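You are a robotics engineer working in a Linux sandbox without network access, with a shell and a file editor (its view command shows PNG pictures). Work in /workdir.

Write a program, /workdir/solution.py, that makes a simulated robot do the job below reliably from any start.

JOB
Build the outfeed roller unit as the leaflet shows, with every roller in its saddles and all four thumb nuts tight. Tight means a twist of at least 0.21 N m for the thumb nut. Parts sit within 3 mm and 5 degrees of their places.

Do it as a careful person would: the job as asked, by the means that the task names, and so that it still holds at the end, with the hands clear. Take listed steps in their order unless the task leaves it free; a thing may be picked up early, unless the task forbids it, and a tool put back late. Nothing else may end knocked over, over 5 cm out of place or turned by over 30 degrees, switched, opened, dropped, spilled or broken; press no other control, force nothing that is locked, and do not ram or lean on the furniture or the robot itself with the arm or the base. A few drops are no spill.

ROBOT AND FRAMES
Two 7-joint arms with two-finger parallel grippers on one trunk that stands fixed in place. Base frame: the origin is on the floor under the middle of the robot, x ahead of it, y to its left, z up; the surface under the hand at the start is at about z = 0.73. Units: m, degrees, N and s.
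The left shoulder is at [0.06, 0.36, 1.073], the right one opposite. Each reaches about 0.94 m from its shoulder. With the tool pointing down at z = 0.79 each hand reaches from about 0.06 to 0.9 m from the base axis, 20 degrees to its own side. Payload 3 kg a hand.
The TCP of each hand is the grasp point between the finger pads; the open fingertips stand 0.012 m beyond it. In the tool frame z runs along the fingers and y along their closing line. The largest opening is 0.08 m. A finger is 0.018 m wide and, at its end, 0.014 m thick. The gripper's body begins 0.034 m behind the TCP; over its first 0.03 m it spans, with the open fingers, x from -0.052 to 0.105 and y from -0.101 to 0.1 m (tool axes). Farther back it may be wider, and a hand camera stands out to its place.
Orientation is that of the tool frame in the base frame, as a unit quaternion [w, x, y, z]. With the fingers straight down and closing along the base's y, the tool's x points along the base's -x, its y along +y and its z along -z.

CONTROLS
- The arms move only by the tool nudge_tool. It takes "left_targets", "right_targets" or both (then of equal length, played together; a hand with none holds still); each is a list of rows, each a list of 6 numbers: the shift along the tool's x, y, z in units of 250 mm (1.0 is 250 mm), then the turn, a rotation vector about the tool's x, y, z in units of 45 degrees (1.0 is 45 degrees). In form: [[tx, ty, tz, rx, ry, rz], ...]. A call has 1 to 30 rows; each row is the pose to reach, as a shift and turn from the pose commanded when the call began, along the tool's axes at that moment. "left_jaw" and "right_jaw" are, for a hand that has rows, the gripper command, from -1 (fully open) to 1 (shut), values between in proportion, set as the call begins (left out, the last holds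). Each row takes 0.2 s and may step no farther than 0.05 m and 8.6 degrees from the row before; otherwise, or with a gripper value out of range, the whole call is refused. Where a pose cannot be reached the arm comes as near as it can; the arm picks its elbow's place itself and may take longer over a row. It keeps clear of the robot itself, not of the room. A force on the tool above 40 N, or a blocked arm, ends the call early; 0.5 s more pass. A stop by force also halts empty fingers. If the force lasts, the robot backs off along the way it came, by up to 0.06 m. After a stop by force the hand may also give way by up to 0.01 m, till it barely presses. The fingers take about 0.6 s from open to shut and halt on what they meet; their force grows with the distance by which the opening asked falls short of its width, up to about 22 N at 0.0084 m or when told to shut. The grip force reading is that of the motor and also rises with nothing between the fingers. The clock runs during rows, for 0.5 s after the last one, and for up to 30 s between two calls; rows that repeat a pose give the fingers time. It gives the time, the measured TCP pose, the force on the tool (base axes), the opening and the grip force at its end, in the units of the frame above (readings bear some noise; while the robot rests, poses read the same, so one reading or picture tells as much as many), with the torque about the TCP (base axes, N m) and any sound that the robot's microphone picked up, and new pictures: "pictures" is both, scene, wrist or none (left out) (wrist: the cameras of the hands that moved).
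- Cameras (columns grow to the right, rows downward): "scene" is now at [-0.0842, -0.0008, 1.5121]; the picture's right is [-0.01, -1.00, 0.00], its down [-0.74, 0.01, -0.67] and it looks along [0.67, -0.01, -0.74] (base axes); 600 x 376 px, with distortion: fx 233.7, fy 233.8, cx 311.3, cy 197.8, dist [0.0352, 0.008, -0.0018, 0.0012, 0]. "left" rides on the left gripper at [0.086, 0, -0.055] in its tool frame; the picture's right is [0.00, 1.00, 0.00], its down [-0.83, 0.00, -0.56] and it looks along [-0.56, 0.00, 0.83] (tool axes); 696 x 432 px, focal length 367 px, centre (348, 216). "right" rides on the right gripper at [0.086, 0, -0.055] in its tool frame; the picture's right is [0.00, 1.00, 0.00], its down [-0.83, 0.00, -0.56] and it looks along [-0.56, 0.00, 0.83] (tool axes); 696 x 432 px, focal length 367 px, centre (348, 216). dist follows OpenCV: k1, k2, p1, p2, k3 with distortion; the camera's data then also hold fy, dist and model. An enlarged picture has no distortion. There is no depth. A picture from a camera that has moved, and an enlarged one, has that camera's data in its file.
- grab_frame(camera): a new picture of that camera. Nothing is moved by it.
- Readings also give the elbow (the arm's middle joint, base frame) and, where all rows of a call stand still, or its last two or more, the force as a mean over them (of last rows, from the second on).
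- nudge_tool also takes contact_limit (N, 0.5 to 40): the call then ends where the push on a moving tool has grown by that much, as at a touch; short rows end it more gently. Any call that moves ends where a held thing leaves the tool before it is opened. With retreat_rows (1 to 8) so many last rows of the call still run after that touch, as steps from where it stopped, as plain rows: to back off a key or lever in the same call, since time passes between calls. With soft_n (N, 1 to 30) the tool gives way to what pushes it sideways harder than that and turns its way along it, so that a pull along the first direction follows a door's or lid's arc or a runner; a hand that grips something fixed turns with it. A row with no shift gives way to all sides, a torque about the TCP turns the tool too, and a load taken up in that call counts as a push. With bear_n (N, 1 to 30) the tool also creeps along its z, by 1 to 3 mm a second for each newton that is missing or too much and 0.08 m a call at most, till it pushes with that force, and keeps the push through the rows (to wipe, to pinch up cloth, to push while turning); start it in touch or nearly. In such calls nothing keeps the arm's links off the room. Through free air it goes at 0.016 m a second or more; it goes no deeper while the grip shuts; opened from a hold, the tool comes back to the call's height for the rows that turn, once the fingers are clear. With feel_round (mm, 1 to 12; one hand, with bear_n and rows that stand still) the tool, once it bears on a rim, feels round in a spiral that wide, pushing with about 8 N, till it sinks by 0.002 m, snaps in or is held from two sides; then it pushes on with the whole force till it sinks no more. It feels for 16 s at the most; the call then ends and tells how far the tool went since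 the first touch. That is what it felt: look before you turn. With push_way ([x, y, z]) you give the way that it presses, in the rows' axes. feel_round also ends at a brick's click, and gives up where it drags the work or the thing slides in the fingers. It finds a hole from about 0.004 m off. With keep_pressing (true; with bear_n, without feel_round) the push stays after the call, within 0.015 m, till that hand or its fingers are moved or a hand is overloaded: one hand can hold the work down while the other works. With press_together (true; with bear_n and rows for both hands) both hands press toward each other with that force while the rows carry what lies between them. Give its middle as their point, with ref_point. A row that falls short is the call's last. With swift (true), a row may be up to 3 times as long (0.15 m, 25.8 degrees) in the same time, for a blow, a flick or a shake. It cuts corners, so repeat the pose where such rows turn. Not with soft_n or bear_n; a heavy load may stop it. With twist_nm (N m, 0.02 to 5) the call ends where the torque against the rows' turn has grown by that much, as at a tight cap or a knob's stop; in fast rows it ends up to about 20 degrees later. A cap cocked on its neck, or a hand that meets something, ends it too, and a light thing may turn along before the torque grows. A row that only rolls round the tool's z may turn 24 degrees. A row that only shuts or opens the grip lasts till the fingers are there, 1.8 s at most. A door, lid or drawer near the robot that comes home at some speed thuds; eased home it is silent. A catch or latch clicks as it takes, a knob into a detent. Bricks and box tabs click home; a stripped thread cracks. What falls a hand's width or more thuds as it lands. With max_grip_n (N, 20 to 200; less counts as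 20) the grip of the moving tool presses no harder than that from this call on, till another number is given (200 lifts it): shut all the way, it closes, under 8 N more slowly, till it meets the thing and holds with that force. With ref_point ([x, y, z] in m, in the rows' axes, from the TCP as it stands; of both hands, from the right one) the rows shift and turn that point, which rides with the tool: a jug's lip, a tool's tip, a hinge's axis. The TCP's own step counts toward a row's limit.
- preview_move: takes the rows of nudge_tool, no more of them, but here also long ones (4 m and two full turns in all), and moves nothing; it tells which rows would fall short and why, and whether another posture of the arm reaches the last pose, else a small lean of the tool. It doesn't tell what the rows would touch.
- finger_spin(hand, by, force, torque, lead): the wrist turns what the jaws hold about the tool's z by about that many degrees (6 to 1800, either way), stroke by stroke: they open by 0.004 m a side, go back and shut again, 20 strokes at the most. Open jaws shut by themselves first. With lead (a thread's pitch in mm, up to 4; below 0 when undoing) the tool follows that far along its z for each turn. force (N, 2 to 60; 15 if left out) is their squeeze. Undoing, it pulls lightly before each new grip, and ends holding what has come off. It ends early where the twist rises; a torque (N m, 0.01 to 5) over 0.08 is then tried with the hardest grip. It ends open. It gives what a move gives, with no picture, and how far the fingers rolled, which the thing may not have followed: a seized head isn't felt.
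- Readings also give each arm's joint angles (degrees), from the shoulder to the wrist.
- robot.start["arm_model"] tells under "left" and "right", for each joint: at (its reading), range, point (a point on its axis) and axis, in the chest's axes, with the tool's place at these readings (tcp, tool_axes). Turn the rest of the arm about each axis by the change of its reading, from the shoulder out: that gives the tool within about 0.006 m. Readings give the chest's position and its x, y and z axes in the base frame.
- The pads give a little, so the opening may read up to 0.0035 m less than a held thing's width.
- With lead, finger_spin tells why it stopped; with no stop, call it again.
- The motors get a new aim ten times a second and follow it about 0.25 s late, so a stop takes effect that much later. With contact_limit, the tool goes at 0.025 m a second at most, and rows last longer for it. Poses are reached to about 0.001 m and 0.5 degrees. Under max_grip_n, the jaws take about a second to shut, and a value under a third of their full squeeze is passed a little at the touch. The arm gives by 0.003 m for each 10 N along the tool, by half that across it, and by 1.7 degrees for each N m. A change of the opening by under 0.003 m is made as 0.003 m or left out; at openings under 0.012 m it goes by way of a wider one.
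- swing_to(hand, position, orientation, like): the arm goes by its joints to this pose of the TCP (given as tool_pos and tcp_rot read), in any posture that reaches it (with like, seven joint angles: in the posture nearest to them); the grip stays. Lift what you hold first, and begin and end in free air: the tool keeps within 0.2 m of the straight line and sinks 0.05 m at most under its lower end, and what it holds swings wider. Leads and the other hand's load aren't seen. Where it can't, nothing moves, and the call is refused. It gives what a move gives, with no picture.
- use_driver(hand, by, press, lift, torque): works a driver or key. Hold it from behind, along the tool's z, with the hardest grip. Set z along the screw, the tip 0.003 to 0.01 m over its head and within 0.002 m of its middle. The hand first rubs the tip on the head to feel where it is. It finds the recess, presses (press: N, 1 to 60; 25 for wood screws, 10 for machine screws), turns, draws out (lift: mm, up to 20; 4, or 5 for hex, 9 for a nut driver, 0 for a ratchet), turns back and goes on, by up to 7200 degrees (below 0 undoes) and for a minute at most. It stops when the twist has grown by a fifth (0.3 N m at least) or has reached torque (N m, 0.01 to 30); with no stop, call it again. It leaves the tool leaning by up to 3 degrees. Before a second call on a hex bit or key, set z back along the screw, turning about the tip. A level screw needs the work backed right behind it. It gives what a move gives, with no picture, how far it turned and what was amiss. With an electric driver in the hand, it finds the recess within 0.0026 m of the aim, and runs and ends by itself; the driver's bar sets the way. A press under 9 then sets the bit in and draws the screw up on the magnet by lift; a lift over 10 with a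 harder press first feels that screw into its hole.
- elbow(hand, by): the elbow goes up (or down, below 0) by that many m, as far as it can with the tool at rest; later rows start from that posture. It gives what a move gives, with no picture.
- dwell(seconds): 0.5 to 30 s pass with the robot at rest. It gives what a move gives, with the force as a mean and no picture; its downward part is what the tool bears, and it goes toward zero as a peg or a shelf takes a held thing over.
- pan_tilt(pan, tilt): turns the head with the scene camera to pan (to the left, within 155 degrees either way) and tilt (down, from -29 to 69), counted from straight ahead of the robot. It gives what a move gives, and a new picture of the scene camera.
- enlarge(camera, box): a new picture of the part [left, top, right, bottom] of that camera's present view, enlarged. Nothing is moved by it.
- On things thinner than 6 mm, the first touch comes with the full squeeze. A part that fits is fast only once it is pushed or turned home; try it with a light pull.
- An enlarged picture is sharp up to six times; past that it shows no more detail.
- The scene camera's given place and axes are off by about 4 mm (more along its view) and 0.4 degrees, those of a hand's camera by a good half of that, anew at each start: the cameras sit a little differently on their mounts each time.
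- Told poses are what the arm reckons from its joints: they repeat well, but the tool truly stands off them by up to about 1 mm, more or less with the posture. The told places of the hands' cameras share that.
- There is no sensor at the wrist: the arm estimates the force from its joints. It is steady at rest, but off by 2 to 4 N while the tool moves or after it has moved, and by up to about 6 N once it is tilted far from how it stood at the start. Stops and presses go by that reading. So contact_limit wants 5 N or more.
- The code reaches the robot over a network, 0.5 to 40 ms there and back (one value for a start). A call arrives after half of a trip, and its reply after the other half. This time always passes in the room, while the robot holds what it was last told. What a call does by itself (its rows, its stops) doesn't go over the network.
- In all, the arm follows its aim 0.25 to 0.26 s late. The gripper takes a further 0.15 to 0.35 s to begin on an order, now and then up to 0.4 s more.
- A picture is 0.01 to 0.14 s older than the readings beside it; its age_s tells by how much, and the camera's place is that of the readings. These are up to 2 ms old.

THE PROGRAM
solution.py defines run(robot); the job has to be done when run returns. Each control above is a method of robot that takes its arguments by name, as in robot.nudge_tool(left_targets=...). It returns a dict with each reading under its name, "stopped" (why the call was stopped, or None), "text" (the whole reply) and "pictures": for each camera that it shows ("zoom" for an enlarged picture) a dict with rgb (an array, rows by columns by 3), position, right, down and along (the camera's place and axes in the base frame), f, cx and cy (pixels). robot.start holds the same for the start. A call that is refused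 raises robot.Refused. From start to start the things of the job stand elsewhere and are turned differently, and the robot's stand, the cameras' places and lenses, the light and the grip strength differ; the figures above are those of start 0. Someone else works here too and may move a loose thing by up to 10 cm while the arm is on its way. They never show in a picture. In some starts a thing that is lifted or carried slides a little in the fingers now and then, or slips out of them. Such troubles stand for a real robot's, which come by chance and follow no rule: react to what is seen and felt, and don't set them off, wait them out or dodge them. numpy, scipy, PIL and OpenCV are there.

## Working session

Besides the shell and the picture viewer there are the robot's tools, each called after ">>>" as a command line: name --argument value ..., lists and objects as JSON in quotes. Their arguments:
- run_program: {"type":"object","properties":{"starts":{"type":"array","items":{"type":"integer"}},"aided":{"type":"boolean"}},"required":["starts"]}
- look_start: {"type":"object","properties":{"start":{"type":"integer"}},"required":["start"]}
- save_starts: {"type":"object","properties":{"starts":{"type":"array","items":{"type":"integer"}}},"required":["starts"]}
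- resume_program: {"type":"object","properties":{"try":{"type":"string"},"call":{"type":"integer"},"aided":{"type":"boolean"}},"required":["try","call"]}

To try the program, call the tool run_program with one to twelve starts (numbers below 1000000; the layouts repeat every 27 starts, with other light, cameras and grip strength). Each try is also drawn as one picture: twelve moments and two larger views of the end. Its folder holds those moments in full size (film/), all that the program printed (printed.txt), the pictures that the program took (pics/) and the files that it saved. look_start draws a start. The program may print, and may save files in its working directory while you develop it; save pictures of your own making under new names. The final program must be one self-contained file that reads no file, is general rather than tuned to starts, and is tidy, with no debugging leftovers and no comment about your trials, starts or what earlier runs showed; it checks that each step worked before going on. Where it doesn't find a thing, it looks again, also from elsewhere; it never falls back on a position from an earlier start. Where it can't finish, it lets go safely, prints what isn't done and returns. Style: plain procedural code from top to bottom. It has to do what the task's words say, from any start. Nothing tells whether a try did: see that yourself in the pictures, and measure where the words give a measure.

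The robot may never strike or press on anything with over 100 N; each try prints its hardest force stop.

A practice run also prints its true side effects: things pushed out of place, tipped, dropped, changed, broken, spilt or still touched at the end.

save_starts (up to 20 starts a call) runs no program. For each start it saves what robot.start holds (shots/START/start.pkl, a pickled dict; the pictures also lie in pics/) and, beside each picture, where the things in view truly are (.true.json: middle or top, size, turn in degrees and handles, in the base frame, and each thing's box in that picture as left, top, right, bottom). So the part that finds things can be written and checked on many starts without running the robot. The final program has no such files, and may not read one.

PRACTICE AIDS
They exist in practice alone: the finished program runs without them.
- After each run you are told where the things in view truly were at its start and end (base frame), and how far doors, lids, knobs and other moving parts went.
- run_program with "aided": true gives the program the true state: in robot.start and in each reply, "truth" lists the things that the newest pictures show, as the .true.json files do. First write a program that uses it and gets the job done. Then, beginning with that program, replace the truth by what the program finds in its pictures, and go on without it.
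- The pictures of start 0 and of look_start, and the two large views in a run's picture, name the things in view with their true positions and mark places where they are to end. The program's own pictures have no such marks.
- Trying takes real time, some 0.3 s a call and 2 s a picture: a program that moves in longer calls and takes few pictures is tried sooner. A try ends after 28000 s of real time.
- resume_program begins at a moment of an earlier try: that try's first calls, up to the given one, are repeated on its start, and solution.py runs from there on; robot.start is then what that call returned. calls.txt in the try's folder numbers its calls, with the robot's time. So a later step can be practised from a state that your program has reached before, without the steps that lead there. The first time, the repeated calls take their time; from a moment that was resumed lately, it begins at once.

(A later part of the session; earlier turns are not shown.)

```bash
cd /workdir; cat > dev/lib1.py <<'E'
import numpy as np, cv2, pickle, json, time
from scipy.spatial.transform import Rotation as Rot
S={}
SH={'left':np.array([.06,.36,1.073]),'right':np.array([.06,-.36,1.073])}
DOWN=np.diag([-1.,1,-1])
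def rz(a): return Rot.from_euler('z',a,degrees=True).as_matrix()
def down(yaw=0,pitch=0,roll=0):
    return rz(yaw)@DOWN@Rot.from_euler('XY',[roll,pitch],degrees=True).as_matrix()
def note(r):
    S['last']={**S.get('last',{}),**r}; return r
def pose(h):
    r=S['last']; q=r[h+'_tcp_rot']
    return np.array(r[h+'_tool_pos']),Rot.from_quat([q[1],q[2],q[3],q[0]]).as_matrix()
def split(h,p,R):
    z=R[:,2]; ax=np.cross([0,0,-1.],z); s=np.linalg.norm(ax)
    lean=ax/max(s,1e-9)*np.arctan2(s,-z[2])
    F=Rot.from_rotvec(-lean).as_matrix()@R
    yaw=np.degrees(np.arctan2(-F[1,0],-F[0,0]))
    mid=np.degrees(np.arctan2(p[1]-SH[h][1],p[0]-SH[h][0]))+(-45 if h=='left' else 45)
    return np.r_[p,lean,mid+(yaw-mid+180)%360-180]
def join(v): return v[:3],Rot.from_rotvec(v[3:6]).as_matrix()@down(v[6])
def move(h,p,R,jaw=None,step=0.04,hold=1,quiet=False,base=None,**kw):
    p0,R0=base or pose(h)
    a,b=split(h,p0,R0),split(h,np.array(p),R)
    n=int(max(1,np.ceil(np.linalg.norm(b[:3]-a[:3])/step),np.ceil((np.degrees(np.linalg.norm(b[3:6]-a[3:6]))+abs(b[6]-a[6]))/8)))
    if n+hold>30:
        move(h,*join((a+b)/2),quiet=True); return move(h,p,R,jaw,step,hold,quiet,**kw)
    rows=[]
    for i in range(n):
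        q,Q=join(a+(b-a)*(i+1)/n)
        rows.append(list(np.r_[R0.T@(q-p0)/.25,Rot.from_matrix(R0.T@Q).as_rotvec(degrees=True)/45]))
    rows=rows+[rows[-1]]*hold
    a={h+'_targets':rows}
    if jaw is not None:a[h+'_jaw']=jaw
    r=note(S['robot'].nudge_tool(**a,**kw))
    p1,R1=pose(h)
    if not quiet or r['stopped']: print('move',h,'err mm',np.round((p1-p)*1e3,2),'deg',np.round(Rot.from_matrix(R1@R.T).as_rotvec(degrees=True),2),r['stopped'],'t',r['t'],r[h+'_joint angles'],r[h+'_contact_force'],r[h+'_grip_width'])
    return r
CAM=np.array([.086,0,-.055])
def lookpose(pt,dist,yaw,pitch):
    R=down(yaw,pitch)
    al=R@np.array([-.5624,0,.8268])
    return np.array(pt)-al*dist-R@CAM,R
def begin(robot):
    S['robot']=robot; note(robot.start)
def zoom(cam,pic,pt,k):
    v=np.array(pt)-pic['position']; z=v@pic['along']
    u=pic['cx']+pic['f']*(v@pic['right'])/z; w=pic['cy']+pic['f']*(v@pic['down'])/z
    H,W=pic['rgb'].shape[:2]
    a,b=W/k/2,H/k/2
    u=np.clip(u,a,W-a); w=np.clip(w,b,H-b)
    return S['robot'].enlarge(camera=cam,box=[int(round(u-a)),int(round(w-b)),int(round(u+a)),int(round(w+b))])
D=[]
def keep(tag,h,r,pic=None):
    pic=pic or r['pictures'][h]
    D.append(dict(tag=tag,hand=h,pic=pic,pos=S['last'][h+'_tool_pos'],rot=S['last'][h+'_tcp_rot'],w=S['last'][h+'_grip_width'],q=S['last'][h+'_joint angles'],truth=r.get('truth')))
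E
cat > /tmp/e.py <<'E'
def run(robot):
    begin(robot)
    k=max((t for t in robot.start['truth'] if t['name']=='keeper strip'),key=lambda t:t['centre'][1])['centre']
    xb,yb=k[0]+.008,k[1]+.312
    park={'left':[.35,.5,1.05],'right':[.35,-.5,1.05]}
    for h in park: move(h,park[h],down())
    r=robot.pan_tilt(pan=0,tilt=48); keep('scene','left',r,r['pictures']['scene'])
    r=robot.enlarge(camera='scene',box=[150,95,450,283]); keep('scenez','left',r,r['pictures']['zoom'])
    for h,sg in(('left',1),('right',-1)):
        for dx,dy,pitch in((-.18,.36,22),(-.04,.36,4),(-.04,.1,4),(-.18,.1,22)):
            R=down(0,pitch); p=np.array([xb+dx,yb+sg*dy,1.06])-R@CAM
            r=move(h,p,R,pictures='wrist'); keep('survey',h,r)
        c=np.array([xb-.06,yb+sg*.06,.87])
        for yaw,pitch in((0,0),(-80*sg,0),(-160*sg,0),(45*sg,0),(0,25),(0,-20)):
            r=move(h,c,down(yaw,pitch),pictures='wrist'); keep('cal',h,r)
            if pitch==0 and yaw in(0,-80*sg):
                for i in range(3): move(h,c,down(yaw,pitch),hold=0)
        c=np.array([xb-.04,yb,.85])
        for jaw in(-1,0.4,-1):
            r=move(h,c,down(0,0),jaw=jaw,hold=6,pictures='wrist'); keep('fing',h,r)
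            for b in ([60,288,292,432],[404,288,636,432]) if jaw<0 else ([232,288,464,432],):
                z=robot.enlarge(camera=h,box=b); keep('fingz',h,z,z['pictures']['zoom'])
        move(h,np.r_[c[:2],1.0],down()); move(h,park[h],down())
    pickle.dump(dict(D=D,xb=xb,yb=yb,start={k:v for k,v in robot.start.items() if k!='pictures'}),open('data.pkl','wb'))
E
cat dev/lib1.py /tmp/e.py > solution.py; cat >> solution.py <<'E'
    print(' '*3000)
E
rm runs/005*/data.pkl
```

```text
(no output)
```

>>> run_program --starts '[0,1,2,3,4,5,6,8,9,10,11,12]' --aided true

```text
start 0: the program ran to its end; ended at 91 s after 56 calls; force stops 0; side effects: none; picture: runs/006_start0/film.png
truly, at the start (base frame, m): side rail middle [0.531, 0.06, 0.756], turned -90.0 degrees; keeper strip middle [0.66, -0.252, 0.753], turned 0.0 degrees; side rail middle [0.805, 0.06, 0.756], turned -90.0 degrees; keeper strip middle [0.66, -0.307, 0.753], turned 0.0 degrees; nylon saddle middle [0.462, -0.239, 0.741], turned 62.0 degrees; nylon saddle middle [0.502, -0.153, 0.75], turned -85.0 degrees; nylon saddle middle [0.486, 0.129, 0.75], turned 84.0 degrees; nylon saddle middle [0.692, -0.355, 0.741], turned -169.0 degrees; nylon saddle middle [0.482, -0.04, 0.75], turned 102.0 degrees; nylon saddle middle [0.854, 0.052, 0.741], turned 93.0 degrees; nylon saddle middle [0.766, -0.179, 0.75], turned 81.0 degrees; nylon saddle middle [0.599, -0.181, 0.75], turned 25.0 degrees; steel roller middle [0.535, 0.341, 0.759], turned 0.0 degrees; steel roller middle [0.605, 0.341, 0.759], turned 0.0 degrees; steel roller middle [0.675, 0.341, 0.759], turned 0.0 degrees; steel roller middle [0.83, 0.37, 0.757], turned -77.0 degrees
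truly, at the end (base frame, m): side rail middle [0.531, 0.06, 0.756], turned -90.0 degrees; keeper strip middle [0.66, -0.252, 0.753], turned 0.0 degrees; side rail middle [0.805, 0.06, 0.756], turned -90.0 degrees; keeper strip middle [0.66, -0.307, 0.753], turned 0.0 degrees; nylon saddle middle [0.462, -0.239, 0.741], turned 62.0 degrees; nylon saddle middle [0.502, -0.153, 0.75], turned -85.0 degrees; nylon saddle middle [0.486, 0.129, 0.75], turned 84.0 degrees; nylon saddle middle [0.692, -0.355, 0.741], turned -169.0 degrees; nylon saddle middle [0.482, -0.04, 0.75], turned 102.0 degrees; nylon saddle middle [0.854, 0.052, 0.741], turned 93.0 degrees; nylon saddle middle [0.766, -0.179, 0.75], turned 81.0 degrees; nylon saddle middle [0.599, -0.181, 0.75], turned 25.0 degrees; steel roller middle [0.535, 0.341, 0.759], turned 0.0 degrees; steel roller middle [0.605, 0.341, 0.759], turned 0.0 degrees; steel roller middle [0.675, 0.341, 0.759], turned 0.0 degrees; steel roller middle [0.83, 0.37, 0.757], turned -77.0 degrees

start 1: the program ran to its end; ended at 90 s after 56 calls; force stops 0; side effects: none; picture: runs/006_start1/film.png
truly, at the start (base frame, m): side rail middle [0.431, 0.06, 0.756], turned -90.0 degrees; keeper strip middle [0.56, -0.252, 0.753], turned 0.0 degrees; side rail middle [0.705, 0.06, 0.756], turned -90.0 degrees; keeper strip middle [0.56, -0.307, 0.753], turned 0.0 degrees; nylon saddle middle [0.433, -0.116, 0.75], turned 122.0 degrees; nylon saddle middle [0.357, -0.138, 0.738], turned 133.0 degrees; nylon saddle middle [0.735, -0.242, 0.75], turned -149.0 degrees; nylon saddle middle [0.351, -0.015, 0.742], turned 92.0 degrees; nylon saddle middle [0.425, -0.19, 0.75], turned -13.0 degrees; nylon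 saddle middle [0.599, -0.212, 0.75], turned 87.0 degrees; nylon saddle middle [0.571, -0.133, 0.75], turned -93.0 degrees; nylon saddle middle [0.767, 0.058, 0.738], turned 73.0 degrees; steel roller middle [0.435, 0.341, 0.759], turned 0.0 degrees; steel roller middle [0.505, 0.341, 0.759], turned 0.0 degrees; steel roller middle [0.575, 0.341, 0.759], turned 0.0 degrees; steel roller middle [0.708, 0.331, 0.757], turned 24.0 degrees
truly, at the end (base frame, m): side rail middle [0.431, 0.06, 0.756], turned -90.0 degrees; keeper strip middle [0.56, -0.252, 0.753], turned 0.0 degrees; side rail middle [0.705, 0.06, 0.756], turned -90.0 degrees; keeper strip middle [0.56, -0.307, 0.753], turned 0.0 degrees; nylon saddle middle [0.433, -0.116, 0.75], turned 122.0 degrees; nylon saddle middle [0.357, -0.138, 0.738], turned 133.0 degrees; nylon saddle middle [0.735, -0.242, 0.75], turned -149.0 degrees; nylon saddle middle [0.351, -0.015, 0.742], turned 92.0 degrees; nylon saddle middle [0.425, -0.19, 0.75], turned -13.0 degrees; nylon saddle middle [0.599, -0.212, 0.75], turned 87.0 degrees; nylon saddle middle [0.571, -0.133, 0.75], turned -93.0 degrees; nylon saddle middle [0.767, 0.058, 0.738], turned 73.0 degrees; steel roller middle [0.435, 0.341, 0.759], turned 0.0 degrees; steel roller middle [0.505, 0.341, 0.759], turned 0.0 degrees; steel roller middle [0.575, 0.341, 0.759], turned 0.0 degrees; steel roller middle [0.708, 0.331, 0.757], turned 24.0 degrees

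start 2: the program ran to its end; ended at 90 s after 56 calls; force stops 0; side effects: none; picture: runs/006_start2/film.png
truly, at the start (base frame, m): side rail middle [0.581, 0.06, 0.756], turned -90.0 degrees; keeper strip middle [0.71, -0.252, 0.753], turned 0.0 degrees; side rail middle [0.855, 0.06, 0.756], turned -90.0 degrees; keeper strip middle [0.71, -0.307, 0.753], turned 0.0 degrees; nylon saddle middle [0.517, 0.103, 0.745], turned 23.0 degrees; nylon saddle middle [0.521, -0.296, 0.746], turned 135.0 degrees; nylon saddle middle [0.888, -0.229, 0.75], turned 128.0 degrees; nylon saddle middle [0.536, 0.003, 0.75], turned -112.0 degrees; nylon saddle middle [0.518, -0.111, 0.745], turned 0.0 degrees; nylon saddle middle [0.675, -0.158, 0.75], turned -172.0 degrees; nylon saddle middle [0.501, -0.047, 0.738], turned -100.0 degrees; nylon saddle middle [0.913, -0.178, 0.738], turned 72.0 degrees; steel roller middle [0.585, 0.341, 0.759], turned 0.0 degrees; steel roller middle [0.655, 0.341, 0.759], turned 0.0 degrees; steel roller middle [0.725, 0.341, 0.759], turned 0.0 degrees; steel roller middle [0.83, 0.326, 0.757], turned -169.0 degrees
truly, at the end (base frame, m): side rail middle [0.581, 0.06, 0.756], turned -90.0 degrees; keeper strip middle [0.71, -0.252, 0.753], turned 0.0 degrees; side rail middle [0.855, 0.06, 0.756], turned -90.0 degrees; keeper strip middle [0.71, -0.307, 0.753], turned 0.0 degrees; nylon saddle middle [0.517, 0.103, 0.745], turned 23.0 degrees; nylon saddle middle [0.521, -0.296, 0.746], turned 135.0 degrees; nylon saddle middle [0.888, -0.229, 0.75], turned 128.0 degrees; nylon saddle middle [0.536, 0.003, 0.75], turned -112.0 degrees; nylon saddle middle [0.518, -0.111, 0.745], turned 0.0 degrees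; nylon saddle middle [0.675, -0.158, 0.75], turned -172.0 degrees; nylon saddle middle [0.501, -0.047, 0.738], turned -100.0 degrees; nylon saddle middle [0.913, -0.178, 0.738], turned 72.0 degrees; steel roller middle [0.585, 0.341, 0.759], turned 0.0 degrees; steel roller middle [0.655, 0.341, 0.759], turned 0.0 degrees; steel roller middle [0.725, 0.341, 0.759], turned 0.0 degrees; steel roller middle [0.83, 0.326, 0.757], turned -169.0 degrees

start 3: the program ran to its end; ended at 91 s after 56 calls; force stops 0; side effects: none; picture: runs/006_start3/film.png
truly, at the start (base frame, m): side rail middle [0.581, -0.09, 0.756], turned -90.0 degrees; keeper strip middle [0.71, -0.402, 0.753], turned 0.0 degrees; side rail middle [0.923, -0.181, 0.743], turned 90.0 degrees; keeper strip middle [0.71, -0.457, 0.753], turned 0.0 degrees; nylon saddle middle [0.507, -0.236, 0.738], turned -87.0 degrees; nylon saddle middle [0.512, -0.383, 0.738], turned -136.0 degrees; nylon saddle middle [0.666, -0.29, 0.75], turned 7.0 degrees; nylon saddle middle [0.609, -0.271, 0.75], turned 7.0 degrees; nylon saddle middle [0.607, -0.509, 0.741], turned 163.0 degrees; nylon saddle middle [0.811, -0.514, 0.738], turned -175.0 degrees; nylon saddle middle [0.505, -0.099, 0.738], turned -89.0 degrees; nylon saddle middle [0.545, -0.329, 0.75], turned -132.0 degrees; steel roller middle [0.585, 0.191, 0.759], turned 0.0 degrees; steel roller middle [0.655, 0.191, 0.759], turned 0.0 degrees; steel roller middle [0.725, 0.191, 0.759], turned 0.0 degrees; steel roller middle [0.868, 0.169, 0.757], turned -162.0 degrees
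truly, at the end (base frame, m): side rail middle [0.581, -0.09, 0.756], turned -90.0 degrees; keeper strip middle [0.71, -0.402, 0.753], turned 0.0 degrees; side rail middle [0.923, -0.181, 0.743], turned 90.0 degrees; keeper strip middle [0.71, -0.457, 0.753], turned 0.0 degrees; nylon saddle middle [0.507, -0.236, 0.738], turned -87.0 degrees; nylon saddle middle [0.512, -0.383, 0.738], turned -136.0 degrees; nylon saddle middle [0.666, -0.29, 0.75], turned 7.0 degrees; nylon saddle middle [0.609, -0.271, 0.75], turned 7.0 degrees; nylon saddle middle [0.607, -0.509, 0.741], turned 163.0 degrees; nylon saddle middle [0.811, -0.514, 0.738], turned -175.0 degrees; nylon saddle middle [0.505, -0.099, 0.738], turned -89.0 degrees; nylon saddle middle [0.545, -0.329, 0.75], turned -132.0 degrees; steel roller middle [0.585, 0.191, 0.759], turned 0.0 degrees; steel roller middle [0.655, 0.191, 0.759], turned 0.0 degrees; steel roller middle [0.725, 0.191, 0.759], turned 0.0 degrees; steel roller middle [0.868, 0.169, 0.757], turned -162.0 degrees

start 4: the program ran to its end; ended at 90 s after 56 calls; force stops 0; side effects: none; picture: runs/006_start4/film.png
truly, at the start (base frame, m): side rail middle [0.409, 0.08, 0.756], turned -95.0 degrees; keeper strip middle [0.56, -0.252, 0.753], turned 0.0 degrees; side rail middle [0.704, -0.005, 0.756], turned -89.0 degrees; keeper strip middle [0.56, -0.307, 0.753], turned 0.0 degrees; nylon saddle middle [0.592, -0.198, 0.75], turned 50.0 degrees; nylon saddle middle [0.432, -0.21, 0.75], turned 116.0 degrees; nylon saddle middle [0.361, -0.11, 0.741], turned -110.0 degrees; nylon saddle middle [0.51, -0.179, 0.75], turned -20.0 degrees; nylon saddle middle [0.485, -0.131, 0.75], turned -168.0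 degrees; nylon saddle middle [0.366, -0.183, 0.741], turned -86.0 degrees; nylon saddle middle [0.59, -0.115, 0.75], turned -43.0 degrees; nylon saddle middle [0.731, -0.272, 0.75], turned 54.0 degrees; steel roller middle [0.435, 0.341, 0.759], turned 0.0 degrees; steel roller middle [0.505, 0.341, 0.759], turned 0.0 degrees; steel roller middle [0.575, 0.341, 0.759], turned 0.0 degrees; steel roller middle [0.703, 0.386, 0.757], turned 84.0 degrees
truly, at the end (base frame, m): side rail middle [0.409, 0.08, 0.756], turned -95.0 degrees; keeper strip middle [0.56, -0.252, 0.753], turned 0.0 degrees; side rail middle [0.704, -0.005, 0.756], turned -89.0 degrees; keeper strip middle [0.56, -0.307, 0.753], turned 0.0 degrees; nylon saddle middle [0.592, -0.198, 0.75], turned 50.0 degrees; nylon saddle middle [0.432, -0.21, 0.75], turned 116.0 degrees; nylon saddle middle [0.361, -0.11, 0.741], turned -110.0 degrees; nylon saddle middle [0.51, -0.179, 0.75], turned -20.0 degrees; nylon saddle middle [0.485, -0.131, 0.75], turned -168.0 degrees; nylon saddle middle [0.366, -0.183, 0.741], turned -86.0 degrees; nylon saddle middle [0.59, -0.115, 0.75], turned -43.0 degrees; nylon saddle middle [0.731, -0.272, 0.75], turned 54.0 degrees; steel roller middle [0.435, 0.341, 0.759], turned 0.0 degrees; steel roller middle [0.505, 0.341, 0.759], turned 0.0 degrees; steel roller middle [0.575, 0.341, 0.759], turned 0.0 degrees; steel roller middle [0.703, 0.386, 0.757], turned 84.0 degrees

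start 5: the program ran to its end; ended at 90 s after 56 calls; force stops 0; side effects: none; picture: runs/006_start5/film.png
truly, at the start (base frame, m): side rail middle [0.518, 0.054, 0.756], turned -89.0 degrees; keeper strip middle [0.66, -0.252, 0.753], turned 0.0 degrees; side rail middle [0.805, 0.06, 0.756], turned -90.0 degrees; keeper strip middle [0.66, -0.307, 0.753], turned 0.0 degrees; nylon saddle middle [0.462, -0.31, 0.738], turned -62.0 degrees; nylon saddle middle [0.522, -0.157, 0.75], turned 51.0 degrees; nylon saddle middle [0.466, -0.07, 0.745], turned -24.0 degrees; nylon saddle middle [0.853, -0.073, 0.745], turned 174.0 degrees; nylon saddle middle [0.6, -0.359, 0.738], turned -127.0 degrees; nylon saddle middle [0.455, -0.25, 0.738], turned -60.0 degrees; nylon saddle middle [0.86, -0.17, 0.742], turned 79.0 degrees; nylon saddle middle [0.729, -0.155, 0.75], turned -132.0 degrees; steel roller middle [0.535, 0.341, 0.759], turned 0.0 degrees; steel roller middle [0.605, 0.341, 0.759], turned 0.0 degrees; steel roller middle [0.813, 0.359, 0.757], turned 166.0 degrees; steel roller middle [0.745, 0.341, 0.759], turned 0.0 degrees
truly, at the end (base frame, m): side rail middle [0.518, 0.054, 0.756], turned -89.0 degrees; keeper strip middle [0.66, -0.252, 0.753], turned 0.0 degrees; side rail middle [0.805, 0.06, 0.756], turned -90.0 degrees; keeper strip middle [0.66, -0.307, 0.753], turned 0.0 degrees; nylon saddle middle [0.462, -0.31, 0.738], turned -62.0 degrees; nylon saddle middle [0.522, -0.157, 0.75], turned 51.0 degrees; nylon saddle middle [0.466, -0.07, 0.745], turned -24.0 degrees; nylon saddle middle [0.853, -0.073, 0.745], turned 174.0 degrees; nylon saddle middle [0.6, -0.359, 0.738], turned -127.0 degrees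; nylon saddle middle [0.455, -0.25, 0.738], turned -60.0 degrees; nylon saddle middle [0.86, -0.17, 0.742], turned 79.0 degrees; nylon saddle middle [0.729, -0.155, 0.75], turned -132.0 degrees; steel roller middle [0.535, 0.341, 0.759], turned 0.0 degrees; steel roller middle [0.605, 0.341, 0.759], turned 0.0 degrees; steel roller middle [0.813, 0.359, 0.757], turned 166.0 degrees; steel roller middle [0.745, 0.341, 0.759], turned 0.0 degrees

start 6: the program ran to its end; ended at 89 s after 56 calls; force stops 0; side effects: none; picture: runs/006_start6/film.png
truly, at the start (base frame, m): side rail middle [0.481, 0.11, 0.756], turned -90.0 degrees; keeper strip middle [0.61, -0.202, 0.753], turned 0.0 degrees; side rail middle [0.755, 0.11, 0.756], turned -90.0 degrees; keeper strip middle [0.61, -0.257, 0.753], turned 0.0 degrees; nylon saddle middle [0.48, -0.123, 0.75], turned -94.0 degrees; nylon saddle middle [0.434, 0.007, 0.75], turned -73.0 degrees; nylon saddle middle [0.789, -0.111, 0.75], turned 15.0 degrees; nylon saddle middle [0.652, -0.142, 0.75], turned -84.0 degrees; nylon saddle middle [0.802, 0.131, 0.745], turned -7.0 degrees; nylon saddle middle [0.419, -0.151, 0.745], turned -9.0 degrees; nylon saddle middle [0.602, -0.071, 0.75], turned 98.0 degrees; nylon saddle middle [0.555, -0.309, 0.738], turned 176.0 degrees; steel roller middle [0.485, 0.391, 0.759], turned 0.0 degrees; steel roller middle [0.555, 0.391, 0.759], turned 0.0 degrees; steel roller middle [0.625, 0.391, 0.759], turned 0.0 degrees; steel roller middle [0.774, 0.435, 0.757], turned -14.0 degrees
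truly, at the end (base frame, m): side rail middle [0.481, 0.11, 0.756], turned -90.0 degrees; keeper strip middle [0.61, -0.202, 0.753], turned 0.0 degrees; side rail middle [0.755, 0.11, 0.756], turned -90.0 degrees; keeper strip middle [0.61, -0.257, 0.753], turned 0.0 degrees; nylon saddle middle [0.48, -0.123, 0.75], turned -94.0 degrees; nylon saddle middle [0.434, 0.007, 0.75], turned -73.0 degrees; nylon saddle middle [0.789, -0.111, 0.75], turned 15.0 degrees; nylon saddle middle [0.652, -0.142, 0.75], turned -84.0 degrees; nylon saddle middle [0.802, 0.131, 0.745], turned -7.0 degrees; nylon saddle middle [0.419, -0.151, 0.745], turned -9.0 degrees; nylon saddle middle [0.602, -0.071, 0.75], turned 98.0 degrees; nylon saddle middle [0.555, -0.309, 0.738], turned 176.0 degrees; steel roller middle [0.485, 0.391, 0.759], turned 0.0 degrees; steel roller middle [0.555, 0.391, 0.759], turned 0.0 degrees; steel roller middle [0.625, 0.391, 0.759], turned 0.0 degrees; steel roller middle [0.774, 0.435, 0.757], turned -14.0 degrees

start 8: the program ran to its end; ended at 88 s after 56 calls; force stops 0; side effects: none; picture: runs/006_start8/film.png
truly, at the start (base frame, m): side rail middle [0.481, -0.04, 0.756], turned -90.0 degrees; keeper strip middle [0.61, -0.352, 0.753], turned 0.0 degrees; side rail middle [0.755, -0.04, 0.756], turned -90.0 degrees; keeper strip middle [0.61, -0.407, 0.753], turned 0.0 degrees; nylon saddle middle [0.415, -0.244, 0.741], turned -75.0 degrees; nylon saddle middle [0.504, -0.269, 0.75], turned 160.0 degrees; nylon saddle middle [0.464, -0.218, 0.75], turned -119.0 degrees; nylon saddle middle [0.617, -0.303, 0.75], turned -159.0 degrees; nylon saddle middle [0.674, -0.463, 0.742], turned 82.0 degrees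; nylon saddle middle [0.433, -0.001, 0.75], turned 101.0 degrees; nylon saddle middle [0.708, -0.224, 0.75], turned -179.0 degrees; nylon saddle middle [0.659, -0.224, 0.75], turned -61.0 degrees; steel roller middle [0.485, 0.241, 0.759], turned 0.0 degrees; steel roller middle [0.555, 0.241, 0.759], turned 0.0 degrees; steel roller middle [0.625, 0.241, 0.759], turned 0.0 degrees; steel roller middle [0.695, 0.241, 0.759], turned 0.0 degrees
truly, at the end (base frame, m): side rail middle [0.481, -0.04, 0.756], turned -90.0 degrees; keeper strip middle [0.61, -0.352, 0.753], turned 0.0 degrees; side rail middle [0.755, -0.04, 0.756], turned -90.0 degrees; keeper strip middle [0.61, -0.407, 0.753], turned 0.0 degrees; nylon saddle middle [0.415, -0.244, 0.741], turned -75.0 degrees; nylon saddle middle [0.504, -0.269, 0.75], turned 160.0 degrees; nylon saddle middle [0.464, -0.218, 0.75], turned -119.0 degrees; nylon saddle middle [0.617, -0.303, 0.75], turned -159.0 degrees; nylon saddle middle [0.674, -0.463, 0.742], turned 82.0 degrees; nylon saddle middle [0.433, -0.001, 0.75], turned 101.0 degrees; nylon saddle middle [0.708, -0.224, 0.75], turned -179.0 degrees; nylon saddle middle [0.659, -0.224, 0.75], turned -61.0 degrees; steel roller middle [0.485, 0.241, 0.759], turned 0.0 degrees; steel roller middle [0.555, 0.241, 0.759], turned 0.0 degrees; steel roller middle [0.625, 0.241, 0.759], turned 0.0 degrees; steel roller middle [0.695, 0.241, 0.759], turned 0.0 degrees

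start 9: the program ran to its end; ended at 89 s after 56 calls; force stops 0; side effects: none; picture: runs/006_start9/film.png
truly, at the start (base frame, m): side rail middle [0.409, -0.128, 0.756], turned 86.0 degrees; keeper strip middle [0.56, -0.352, 0.753], turned 0.0 degrees; side rail middle [0.705, -0.04, 0.756], turned -90.0 degrees; keeper strip middle [0.56, -0.407, 0.753], turned 0.0 degrees; nylon saddle middle [0.397, -0.306, 0.75], turned -27.0 degrees; nylon saddle middle [0.369, -0.366, 0.745], turned 171.0 degrees; nylon saddle middle [0.753, -0.215, 0.745], turned -4.0 degrees; nylon saddle middle [0.543, -0.453, 0.745], turned -47.0 degrees; nylon saddle middle [0.759, -0.072, 0.738], turned 89.0 degrees; nylon saddle middle [0.437, -0.295, 0.75], turned -174.0 degrees; nylon saddle middle [0.613, -0.457, 0.738], turned -137.0 degrees; nylon saddle middle [0.466, -0.229, 0.75], turned 149.0 degrees; steel roller middle [0.435, 0.241, 0.759], turned 0.0 degrees; steel roller middle [0.505, 0.241, 0.759], turned 0.0 degrees; steel roller middle [0.575, 0.241, 0.759], turned 0.0 degrees; steel roller middle [0.645, 0.241, 0.759], turned 0.0 degrees
truly, at the end (base frame, m): side rail middle [0.409, -0.128, 0.756], turned 86.0 degrees; keeper strip middle [0.56, -0.352, 0.753], turned 0.0 degrees; side rail middle [0.705, -0.04, 0.756], turned -90.0 degrees; keeper strip middle [0.56, -0.407, 0.753], turned 0.0 degrees; nylon saddle middle [0.397, -0.306, 0.75], turned -27.0 degrees; nylon saddle middle [0.369, -0.366, 0.745], turned 171.0 degrees; nylon saddle middle [0.753, -0.215, 0.745], turned -4.0 degrees; nylon saddle middle [0.543, -0.453, 0.745], turned -47.0 degrees; nylon saddle middle [0.759, -0.072, 0.738], turned 89.0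 degrees; nylon saddle middle [0.437, -0.295, 0.75], turned -174.0 degrees; nylon saddle middle [0.613, -0.457, 0.738], turned -137.0 degrees; nylon saddle middle [0.466, -0.229, 0.75], turned 149.0 degrees; steel roller middle [0.435, 0.241, 0.759], turned 0.0 degrees; steel roller middle [0.505, 0.241, 0.759], turned 0.0 degrees; steel roller middle [0.575, 0.241, 0.759], turned 0.0 degrees; steel roller middle [0.645, 0.241, 0.759], turned 0.0 degrees

start 10: the program ran to its end; ended at 89 s after 56 calls; force stops 0; side effects: none; picture: runs/006_start10/film.png
truly, at the start (base frame, m): side rail middle [0.581, -0.04, 0.756], turned -90.0 degrees; keeper strip middle [0.71, -0.352, 0.753], turned 0.0 degrees; side rail middle [0.855, -0.04, 0.756], turned -90.0 degrees; keeper strip middle [0.71, -0.407, 0.753], turned 0.0 degrees; nylon saddle middle [0.533, -0.118, 0.75], turned -51.0 degrees; nylon saddle middle [0.581, -0.242, 0.75], turned -95.0 degrees; nylon saddle middle [0.517, -0.069, 0.745], turned 150.0 degrees; nylon saddle middle [0.919, -0.318, 0.738], turned -111.0 degrees; nylon saddle middle [0.741, -0.247, 0.75], turned -111.0 degrees; nylon saddle middle [0.556, -0.304, 0.75], turned 36.0 degrees; nylon saddle middle [0.51, -0.293, 0.741], turned -107.0 degrees; nylon saddle middle [0.544, -0.23, 0.75], turned 115.0 degrees; steel roller middle [0.585, 0.241, 0.759], turned 0.0 degrees; steel roller middle [0.655, 0.241, 0.759], turned 0.0 degrees; steel roller middle [0.725, 0.241, 0.759], turned 0.0 degrees; steel roller middle [0.839, 0.219, 0.757], turned 77.0 degrees
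truly, at the end (base frame, m): side rail middle [0.581, -0.04, 0.756], turned -90.0 degrees; keeper strip middle [0.71, -0.352, 0.753], turned 0.0 degrees; side rail middle [0.855, -0.04, 0.756], turned -90.0 degrees; keeper strip middle [0.71, -0.407, 0.753], turned 0.0 degrees; nylon saddle middle [0.533, -0.118, 0.75], turned -51.0 degrees; nylon saddle middle [0.581, -0.242, 0.75], turned -95.0 degrees; nylon saddle middle [0.517, -0.069, 0.745], turned 150.0 degrees; nylon saddle middle [0.919, -0.318, 0.738], turned -111.0 degrees; nylon saddle middle [0.741, -0.247, 0.75], turned -111.0 degrees; nylon saddle middle [0.556, -0.304, 0.75], turned 36.0 degrees; nylon saddle middle [0.51, -0.293, 0.741], turned -107.0 degrees; nylon saddle middle [0.544, -0.23, 0.75], turned 115.0 degrees; steel roller middle [0.585, 0.241, 0.759], turned 0.0 degrees; steel roller middle [0.655, 0.241, 0.759], turned 0.0 degrees; steel roller middle [0.725, 0.241, 0.759], turned 0.0 degrees; steel roller middle [0.839, 0.219, 0.757], turned 77.0 degrees

start 11: the program ran to its end; ended at 90 s after 56 calls; force stops 0; side effects: none; picture: runs/006_start11/film.png
truly, at the start (base frame, m): side rail middle [0.481, 0.06, 0.756], turned -90.0 degrees; keeper strip middle [0.61, -0.252, 0.753], turned 0.0 degrees; side rail middle [0.755, 0.06, 0.756], turned -90.0 degrees; keeper strip middle [0.61, -0.307, 0.753], turned 0.0 degrees; nylon saddle middle [0.628, -0.358, 0.741], turned -61.0 degrees; nylon saddle middle [0.657, -0.215, 0.75], turned 94.0 degrees; nylon saddle middle [0.62, -0.206, 0.75], turned -4.0 degrees; nylon saddle middle [0.416, -0.174, 0.745], turned 5.0 degrees; nylon saddle middle [0.464, -0.214, 0.75], turned 55.0 degrees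; nylon saddle middle [0.58, -0.116, 0.75], turned 150.0 degrees; nylon saddle middle [0.706, -0.357, 0.738], turned -152.0 degrees; nylon saddle middle [0.654, -0.134, 0.75], turned -4.0 degrees; steel roller middle [0.485, 0.341, 0.759], turned 0.0 degrees; steel roller middle [0.555, 0.341, 0.759], turned 0.0 degrees; steel roller middle [0.625, 0.341, 0.759], turned 0.0 degrees; steel roller middle [0.746, 0.341, 0.757], turned 179.0 degrees
truly, at the end (base frame, m): side rail middle [0.481, 0.06, 0.756], turned -90.0 degrees; keeper strip middle [0.61, -0.252, 0.753], turned 0.0 degrees; side rail middle [0.755, 0.06, 0.756], turned -90.0 degrees; keeper strip middle [0.61, -0.307, 0.753], turned 0.0 degrees; nylon saddle middle [0.628, -0.358, 0.741], turned -61.0 degrees; nylon saddle middle [0.657, -0.215, 0.75], turned 94.0 degrees; nylon saddle middle [0.62, -0.206, 0.75], turned -4.0 degrees; nylon saddle middle [0.416, -0.174, 0.745], turned 5.0 degrees; nylon saddle middle [0.464, -0.214, 0.75], turned 55.0 degrees; nylon saddle middle [0.58, -0.116, 0.75], turned 150.0 degrees; nylon saddle middle [0.706, -0.357, 0.738], turned -152.0 degrees; nylon saddle middle [0.654, -0.134, 0.75], turned -4.0 degrees; steel roller middle [0.485, 0.341, 0.759], turned 0.0 degrees; steel roller middle [0.555, 0.341, 0.759], turned 0.0 degrees; steel roller middle [0.625, 0.341, 0.759], turned 0.0 degrees; steel roller middle [0.746, 0.341, 0.757], turned 179.0 degrees

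start 12: the program ran to its end; ended at 90 s after 56 calls; force stops 0; side effects: none; picture: runs/006_start12/film.png
truly, at the start (base frame, m): side rail middle [0.481, 0.01, 0.756], turned -90.0 degrees; keeper strip middle [0.61, -0.302, 0.753], turned 0.0 degrees; side rail middle [0.768, 0.029, 0.756], turned 103.0 degrees; keeper strip middle [0.61, -0.357, 0.753], turned 0.0 degrees; nylon saddle middle [0.518, -0.252, 0.75], turned -162.0 degrees; nylon saddle middle [0.441, -0.069, 0.75], turned 79.0 degrees; nylon saddle middle [0.431, -0.275, 0.75], turned 110.0 degrees; nylon saddle middle [0.629, -0.229, 0.75], turned -105.0 degrees; nylon saddle middle [0.455, -0.409, 0.741], turned -161.0 degrees; nylon saddle middle [0.586, -0.413, 0.738], turned -179.0 degrees; nylon saddle middle [0.435, -0.194, 0.75], turned -65.0 degrees; nylon saddle middle [0.644, -0.4, 0.746], turned 138.0 degrees; steel roller middle [0.441, 0.299, 0.757], turned 8.0 degrees; steel roller middle [0.555, 0.291, 0.759], turned 0.0 degrees; steel roller middle [0.625, 0.291, 0.759], turned 0.0 degrees; steel roller middle [0.8, 0.303, 0.755], turned -75.0 degrees
truly, at the end (base frame, m): side rail middle [0.481, 0.01, 0.756], turned -90.0 degrees; keeper strip middle [0.61, -0.302, 0.753], turned 0.0 degrees; side rail middle [0.768, 0.029, 0.756], turned 103.0 degrees; keeper strip middle [0.61, -0.357, 0.753], turned 0.0 degrees; nylon saddle middle [0.518, -0.252, 0.75], turned -162.0 degrees; nylon saddle middle [0.441, -0.069, 0.75], turned 79.0 degrees; nylon saddle middle [0.431, -0.275, 0.75], turned 110.0 degrees; nylon saddle middle [0.629, -0.229, 0.75], turned -105.0 degrees; nylon saddle middle [0.455, -0.409, 0.741], turned -161.0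 degrees; nylon saddle middle [0.586, -0.413, 0.738], turned -179.0 degrees; nylon saddle middle [0.435, -0.194, 0.75], turned -65.0 degrees; nylon saddle middle [0.644, -0.4, 0.746], turned 138.0 degrees; steel roller middle [0.441, 0.299, 0.757], turned 8.0 degrees; steel roller middle [0.555, 0.291, 0.759], turned 0.0 degrees; steel roller middle [0.625, 0.291, 0.759], turned 0.0 degrees; steel roller middle [0.8, 0.303, 0.755], turned -75.0 degrees
```

```bash
cd /workdir; d=$(ls -d runs/* | tail -1); echo $d; cut -c1-170 $d/printed.txt
```

```text
runs/006_start9
move left err mm [ 0.1  0.1 -0.4] deg [-0.11 -0.11  0.  ] None t 3.1 [0.8, -44.5, -25.4, 158.3, -19.3, 64.6, -9.3] [0.2, -0.1, 0.5] 0.0801
move right err mm [ 0.2 -0.4  0. ] deg [ 0.   -0.11  0.  ] None t 5.1 [-12.2, -41.6, -13.2, 158.8, -9.8, 62.4, -17.5] [0.7, 0.7, 0.1] 0.0801
move left err mm [-0.13 -0.4   0.11] deg [-0.09  0.15  0.13] None t 8.2 [18.1, -7.1, -13.0, 138.8, 0.7, 70.1, 5.3] [-1.8, 1.1, 1.1] 0.0801
move left err mm [ 0.25 -0.1   0.27] deg [ 0.23 -0.1  -0.12] None t 9.9 [16.7, 7.3, -12.9, 119.7, 2.0, 57.1, 2.6] [0.5, 0.7, 0.7] 0.0801
move left err mm [-1.25 -0.    1.27] deg [-0.23 -0.1   0.01] None t 12.2 [32.9, 18.9, -5.3, 103.1, 4.2, 61.5, 25.8] [0.3, -0.9, 0.0] 0.0801
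move left err mm [0.17 0.6  0.01] deg [ 0.09  0.15 -0.13] None t 14.0 [34.2, 7.1, -0.8, 122.0, 12.8, 70.2, 26.9] [-0.4, -0.1, 0.6] 0.0801
move left err mm [ 0.2 -0.7  0.5] deg [-0.11  0.    0.11] None t 15.6 [38.8, 19.8, -1.6, 124.7, 1.1, 35.4, 36.5] [0.3, 0.4, 0.4] 0.0801
move left err mm [0.2 0.5 0.4] deg [-0.11  0.    0.11] None t 16.3 [38.8, 19.7, -1.6, 124.9, 1.1, 35.2, 36.4] [0.0, 0.3, 0.9] 0.0801
move left err mm [ 0.  -0.  -1.2] deg [ 0.34 -0.11  0.  ] None t 17.1 [39.1, 20.0, -1.8, 124.7, 0.5, 35.5, 37.0] [0.7, 0.4, 0.6] 0.0801
move left err mm [ 0.2 -0.1  0.4] deg [-0.11 -0.11  0.11] None t 17.8 [38.8, 19.8, -1.6, 124.9, 1.1, 35.2, 36.5] [-0.2, 0.2, 0.4] 0.0801
move left err mm [0.2 0.4 0.3] deg [ 0.06  0.25 -0.34] None t 20.7 [25.0, 20.3, 12.0, 124.5, -6.8, 36.1, -38.5] [-0.7, 0.2, -0.3] 0.0801
move left err mm [ 0.  -0.7  0. ] deg [ 0.01 -0.16 -0.34] None t 21.5 [25.3, 20.3, 11.8, 124.7, -7.3, 35.5, -37.9] [0.0, 0.3, -0.1] 0.0801
move left err mm [0.1 0.1 0.1] deg [ 0.01 -0.16  0.3 ] None t 22.2 [25.3, 20.2, 11.7, 124.8, -7.2, 35.5, -37.5] [0.2, -0.5, 0.1] 0.0801
move left err mm [ 0.1 -0.3  0.1] deg [0.06 0.25 0.14] None t 23.0 [25.1, 20.4, 12.0, 124.5, -6.8, 36.1, -37.9] [-0.5, -0.2, 0.7] 0.0801
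move left err mm [-0.9 -0.3 -0.6] deg [ 0.04 -0.23  0.04] None t 25.9 [13.2, 21.7, 23.8, 124.6, -14.8, 36.2, -112.5] [0.0, -0.6, -0.5] 0.0801
move left err mm [ 0.  -0.   0.3] deg [-0.34  0.23 -0.18] None t 31.9 [46.9, 20.1, -9.7, 124.7, 6.4, 35.6, 77.4] [0.0, -0.3, 0.5] 0.0801
move left err mm [0.3 0.5 0.1] deg [ 0.02 -0.18  0.11] None t 34.4 [31.6, 29.1, 1.7, 106.7, 13.7, 65.9, 25.4] [-1.0, -0.7, 0.6] 0.0801
move left err mm [ 0.3 -0.5  0.1] deg [0.23 0.19 0.04] None t 36.4 [55.8, 18.5, -18.9, 133.8, -26.6, 14.6, 63.6] [-0.2, -0.7, 0.7] 0.0801
move left err mm [-0.3  0.6  0.4] deg [-0.23 -0.11 -0.23] None t 38.7 [39.9, 29.0, 0.6, 113.1, -0.2, 37.7, 40.4] [0.1, 0.1, 0.0] 0.0801
move left err mm [ 0.3 -0.  -0.7] deg [0.23 0.   0.23] None t 40.8 [40.2, 29.3, 0.3, 112.7, -0.5, 38.1, 41.1] [-0.7, 0.0, 0.4] 0.0236
move left err mm [-0.6  0.2  0. ] deg [-0.34 -0.11 -0.11] None t 42.8 [39.9, 29.0, 0.6, 113.2, -0.2, 37.6, 40.4] [0.8, 0.0, 0.5] 0.0801
move left err mm [ 0.6 -0.5  0.7] deg [ 0.11  0.34 -0.11] None t 44.5 [39.4, 15.8, 1.1, 108.3, -0.2, 56.2, 40.5] [-0.2, -0.6, 0.7] 0.0801
move left err mm [-2.3 -0.8 -0.6] deg [ 0.   -0.11  0.11] None t 48.2 [6.6, -47.2, -30.6, 158.3, -24.0, 66.5, -5.1] [0.6, 0.4, -1.2] 0.0801
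move right err mm [-0.73  0.3  -0.49] deg [-0.11 -0.1   0.02] None t 49.9 [-2.5, -7.1, -2.5, 139.1, -2.3, 69.8, -3.7] [-0.1, -1.8, 0.7] 0.0801
move right err mm [0.75 0.1  0.07] deg [0.12 0.13 0.11] None t 51.6 [-2.0, 7.4, -2.1, 119.4, 0.0, 57.3, -4.2] [0.1, -0.3, -0.3] 0.0801
move right err mm [-0.15  0.5   0.37] deg [0.   0.13 0.11] None t 53.8 [13.1, 13.8, 8.9, 110.8, -0.7, 59.4, 22.1] [-1.1, -0.8, -0.1] 0.0801
move right err mm [-0.33 -0.3  -0.59] deg [-0.04 -0.32 -0.23] None t 55.6 [14.0, 0.7, 11.9, 130.2, 9.9, 69.1, 21.0] [0.7, -1.5, 0.1] 0.0801
move right err mm [ 0.2 -0.1 -0.9] deg [-0.11  0.23  0.23] None t 57.1 [18.7, 14.6, 11.0, 133.8, -5.3, 32.2, 33.7] [1.1, -0.4, 0.1] 0.0801
move right err mm [ 0.2 -0.2  0.1] deg [-0.11  0.11 -0.34] None t 57.9 [18.8, 14.4, 11.0, 133.8, -5.2, 32.3, 34.1] [0.8, -0.7, -0.4] 0.0801
move right err mm [ 0.1 -0.1  0. ] deg [ 0.23 -0.23  0.11] None t 58.6 [18.6, 14.3, 11.1, 134.2, -5.0, 31.6, 33.6] [0.2, -0.6, -0.6] 0.0801
move right err mm [ 0.2 -0.1 -0.1] deg [ 0.23 -0.23  0.11] None t 59.4 [18.6, 14.3, 11.1, 134.2, -5.0, 31.6, 33.6] [0.2, -0.7, -0.7] 0.0801
move right err mm [-0.6  0.4  1. ] deg [-0.38  0.28  0.18] None t 62.3 [7.2, 15.3, 22.3, 133.5, -11.0, 33.2, -42.1] [-0.5, -0.4, -0.9] 0.0801
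move right err mm [ 0.2 -0.3 -0.6] deg [ 0.03  0.32 -0.39] None t 63.0 [6.9, 15.4, 22.4, 133.7, -10.4, 32.6, -42.2] [-0.1, -0.7, 0.1] 0.0801
move right err mm [ 0.1 -0.1 -0.5] deg [ 0.06 -0.25  0.02] None t 63.8 [7.0, 15.3, 22.3, 134.0, -11.0, 32.0, -42.2] [-0.6, -0.9, 0.0] 0.0801
move right err mm [0.3 0.8 0.6] deg [ 0.06 -0.25  0.02] None t 64.5 [7.1, 15.2, 22.3, 133.8, -10.9, 32.2, -42.2] [-0.3, -0.5, -0.3] 0.0801
move right err mm [-0.5 -0.3  0.5] deg [-0.23  0.04  0.08] None t 67.5 [-5.8, 17.3, 34.7, 133.5, -18.1, 33.6, -117.1] [-0.2, -1.0, 0.2] 0.0801
move right err mm [ 0.2 -0.3 -0.7] deg [ 0.11 -0.04 -0.03] None t 73.4 [25.6, 14.2, 4.4, 134.1, -1.7, 31.7, 76.3] [0.7, -0.9, -0.2] 0.0801
move right err mm [0.4 0.2 0.4] deg [0.25 0.29 0.06] None t 76.0 [13.9, 24.2, 13.3, 115.6, 6.7, 63.5, 22.9] [0.2, -1.1, 0.9] 0.0801
move right err mm [-0.4  0.5 -0.6] deg [-0.19  0.08 -0.27] None t 78.0 [35.0, 12.7, -7.8, 141.6, -43.2, 11.1, 69.4] [-0.3, -1.6, -0.2] 0.0801
move right err mm [-0.1 -0.1  0.2] deg [-0.23 -0.34  0.34] None t 80.3 [22.5, 23.3, 11.7, 123.8, -8.8, 33.6, 40.2] [0.2, -0.5, -0.3] 0.0801
move right err mm [-0.3  0.2  0.1] deg [ 0.23  0.34 -0.23] None t 82.4 [22.1, 23.4, 12.0, 123.6, -8.0, 33.9, 39.9] [0.4, -1.3, 0.0] 0.0238
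move right err mm [0.3 0.1 0.1] deg [ 0.11 -0.11  0.23] None t 84.4 [22.2, 23.3, 11.9, 123.7, -8.4, 33.5, 39.9] [-0.1, -1.3, 0.2] 0.0797
move right err mm [-0.4 -0.1  0.8] deg [ 0.11 -0.11  0.23] None t 86.0 [20.3, 7.7, 14.4, 120.0, -2.4, 52.4, 35.8] [0.5, -0.3, 0.1] 0.0797
move right err mm [-2.9  1.4  1. ] deg [ 0.11 -0.11 -0.34] None t 89.4 [-7.0, -43.4, -18.1, 159.0, -13.6, 63.6, -13.9] [-0.6, -0.3, -0.3] 0.0797
                                                                                                                                                                          
```

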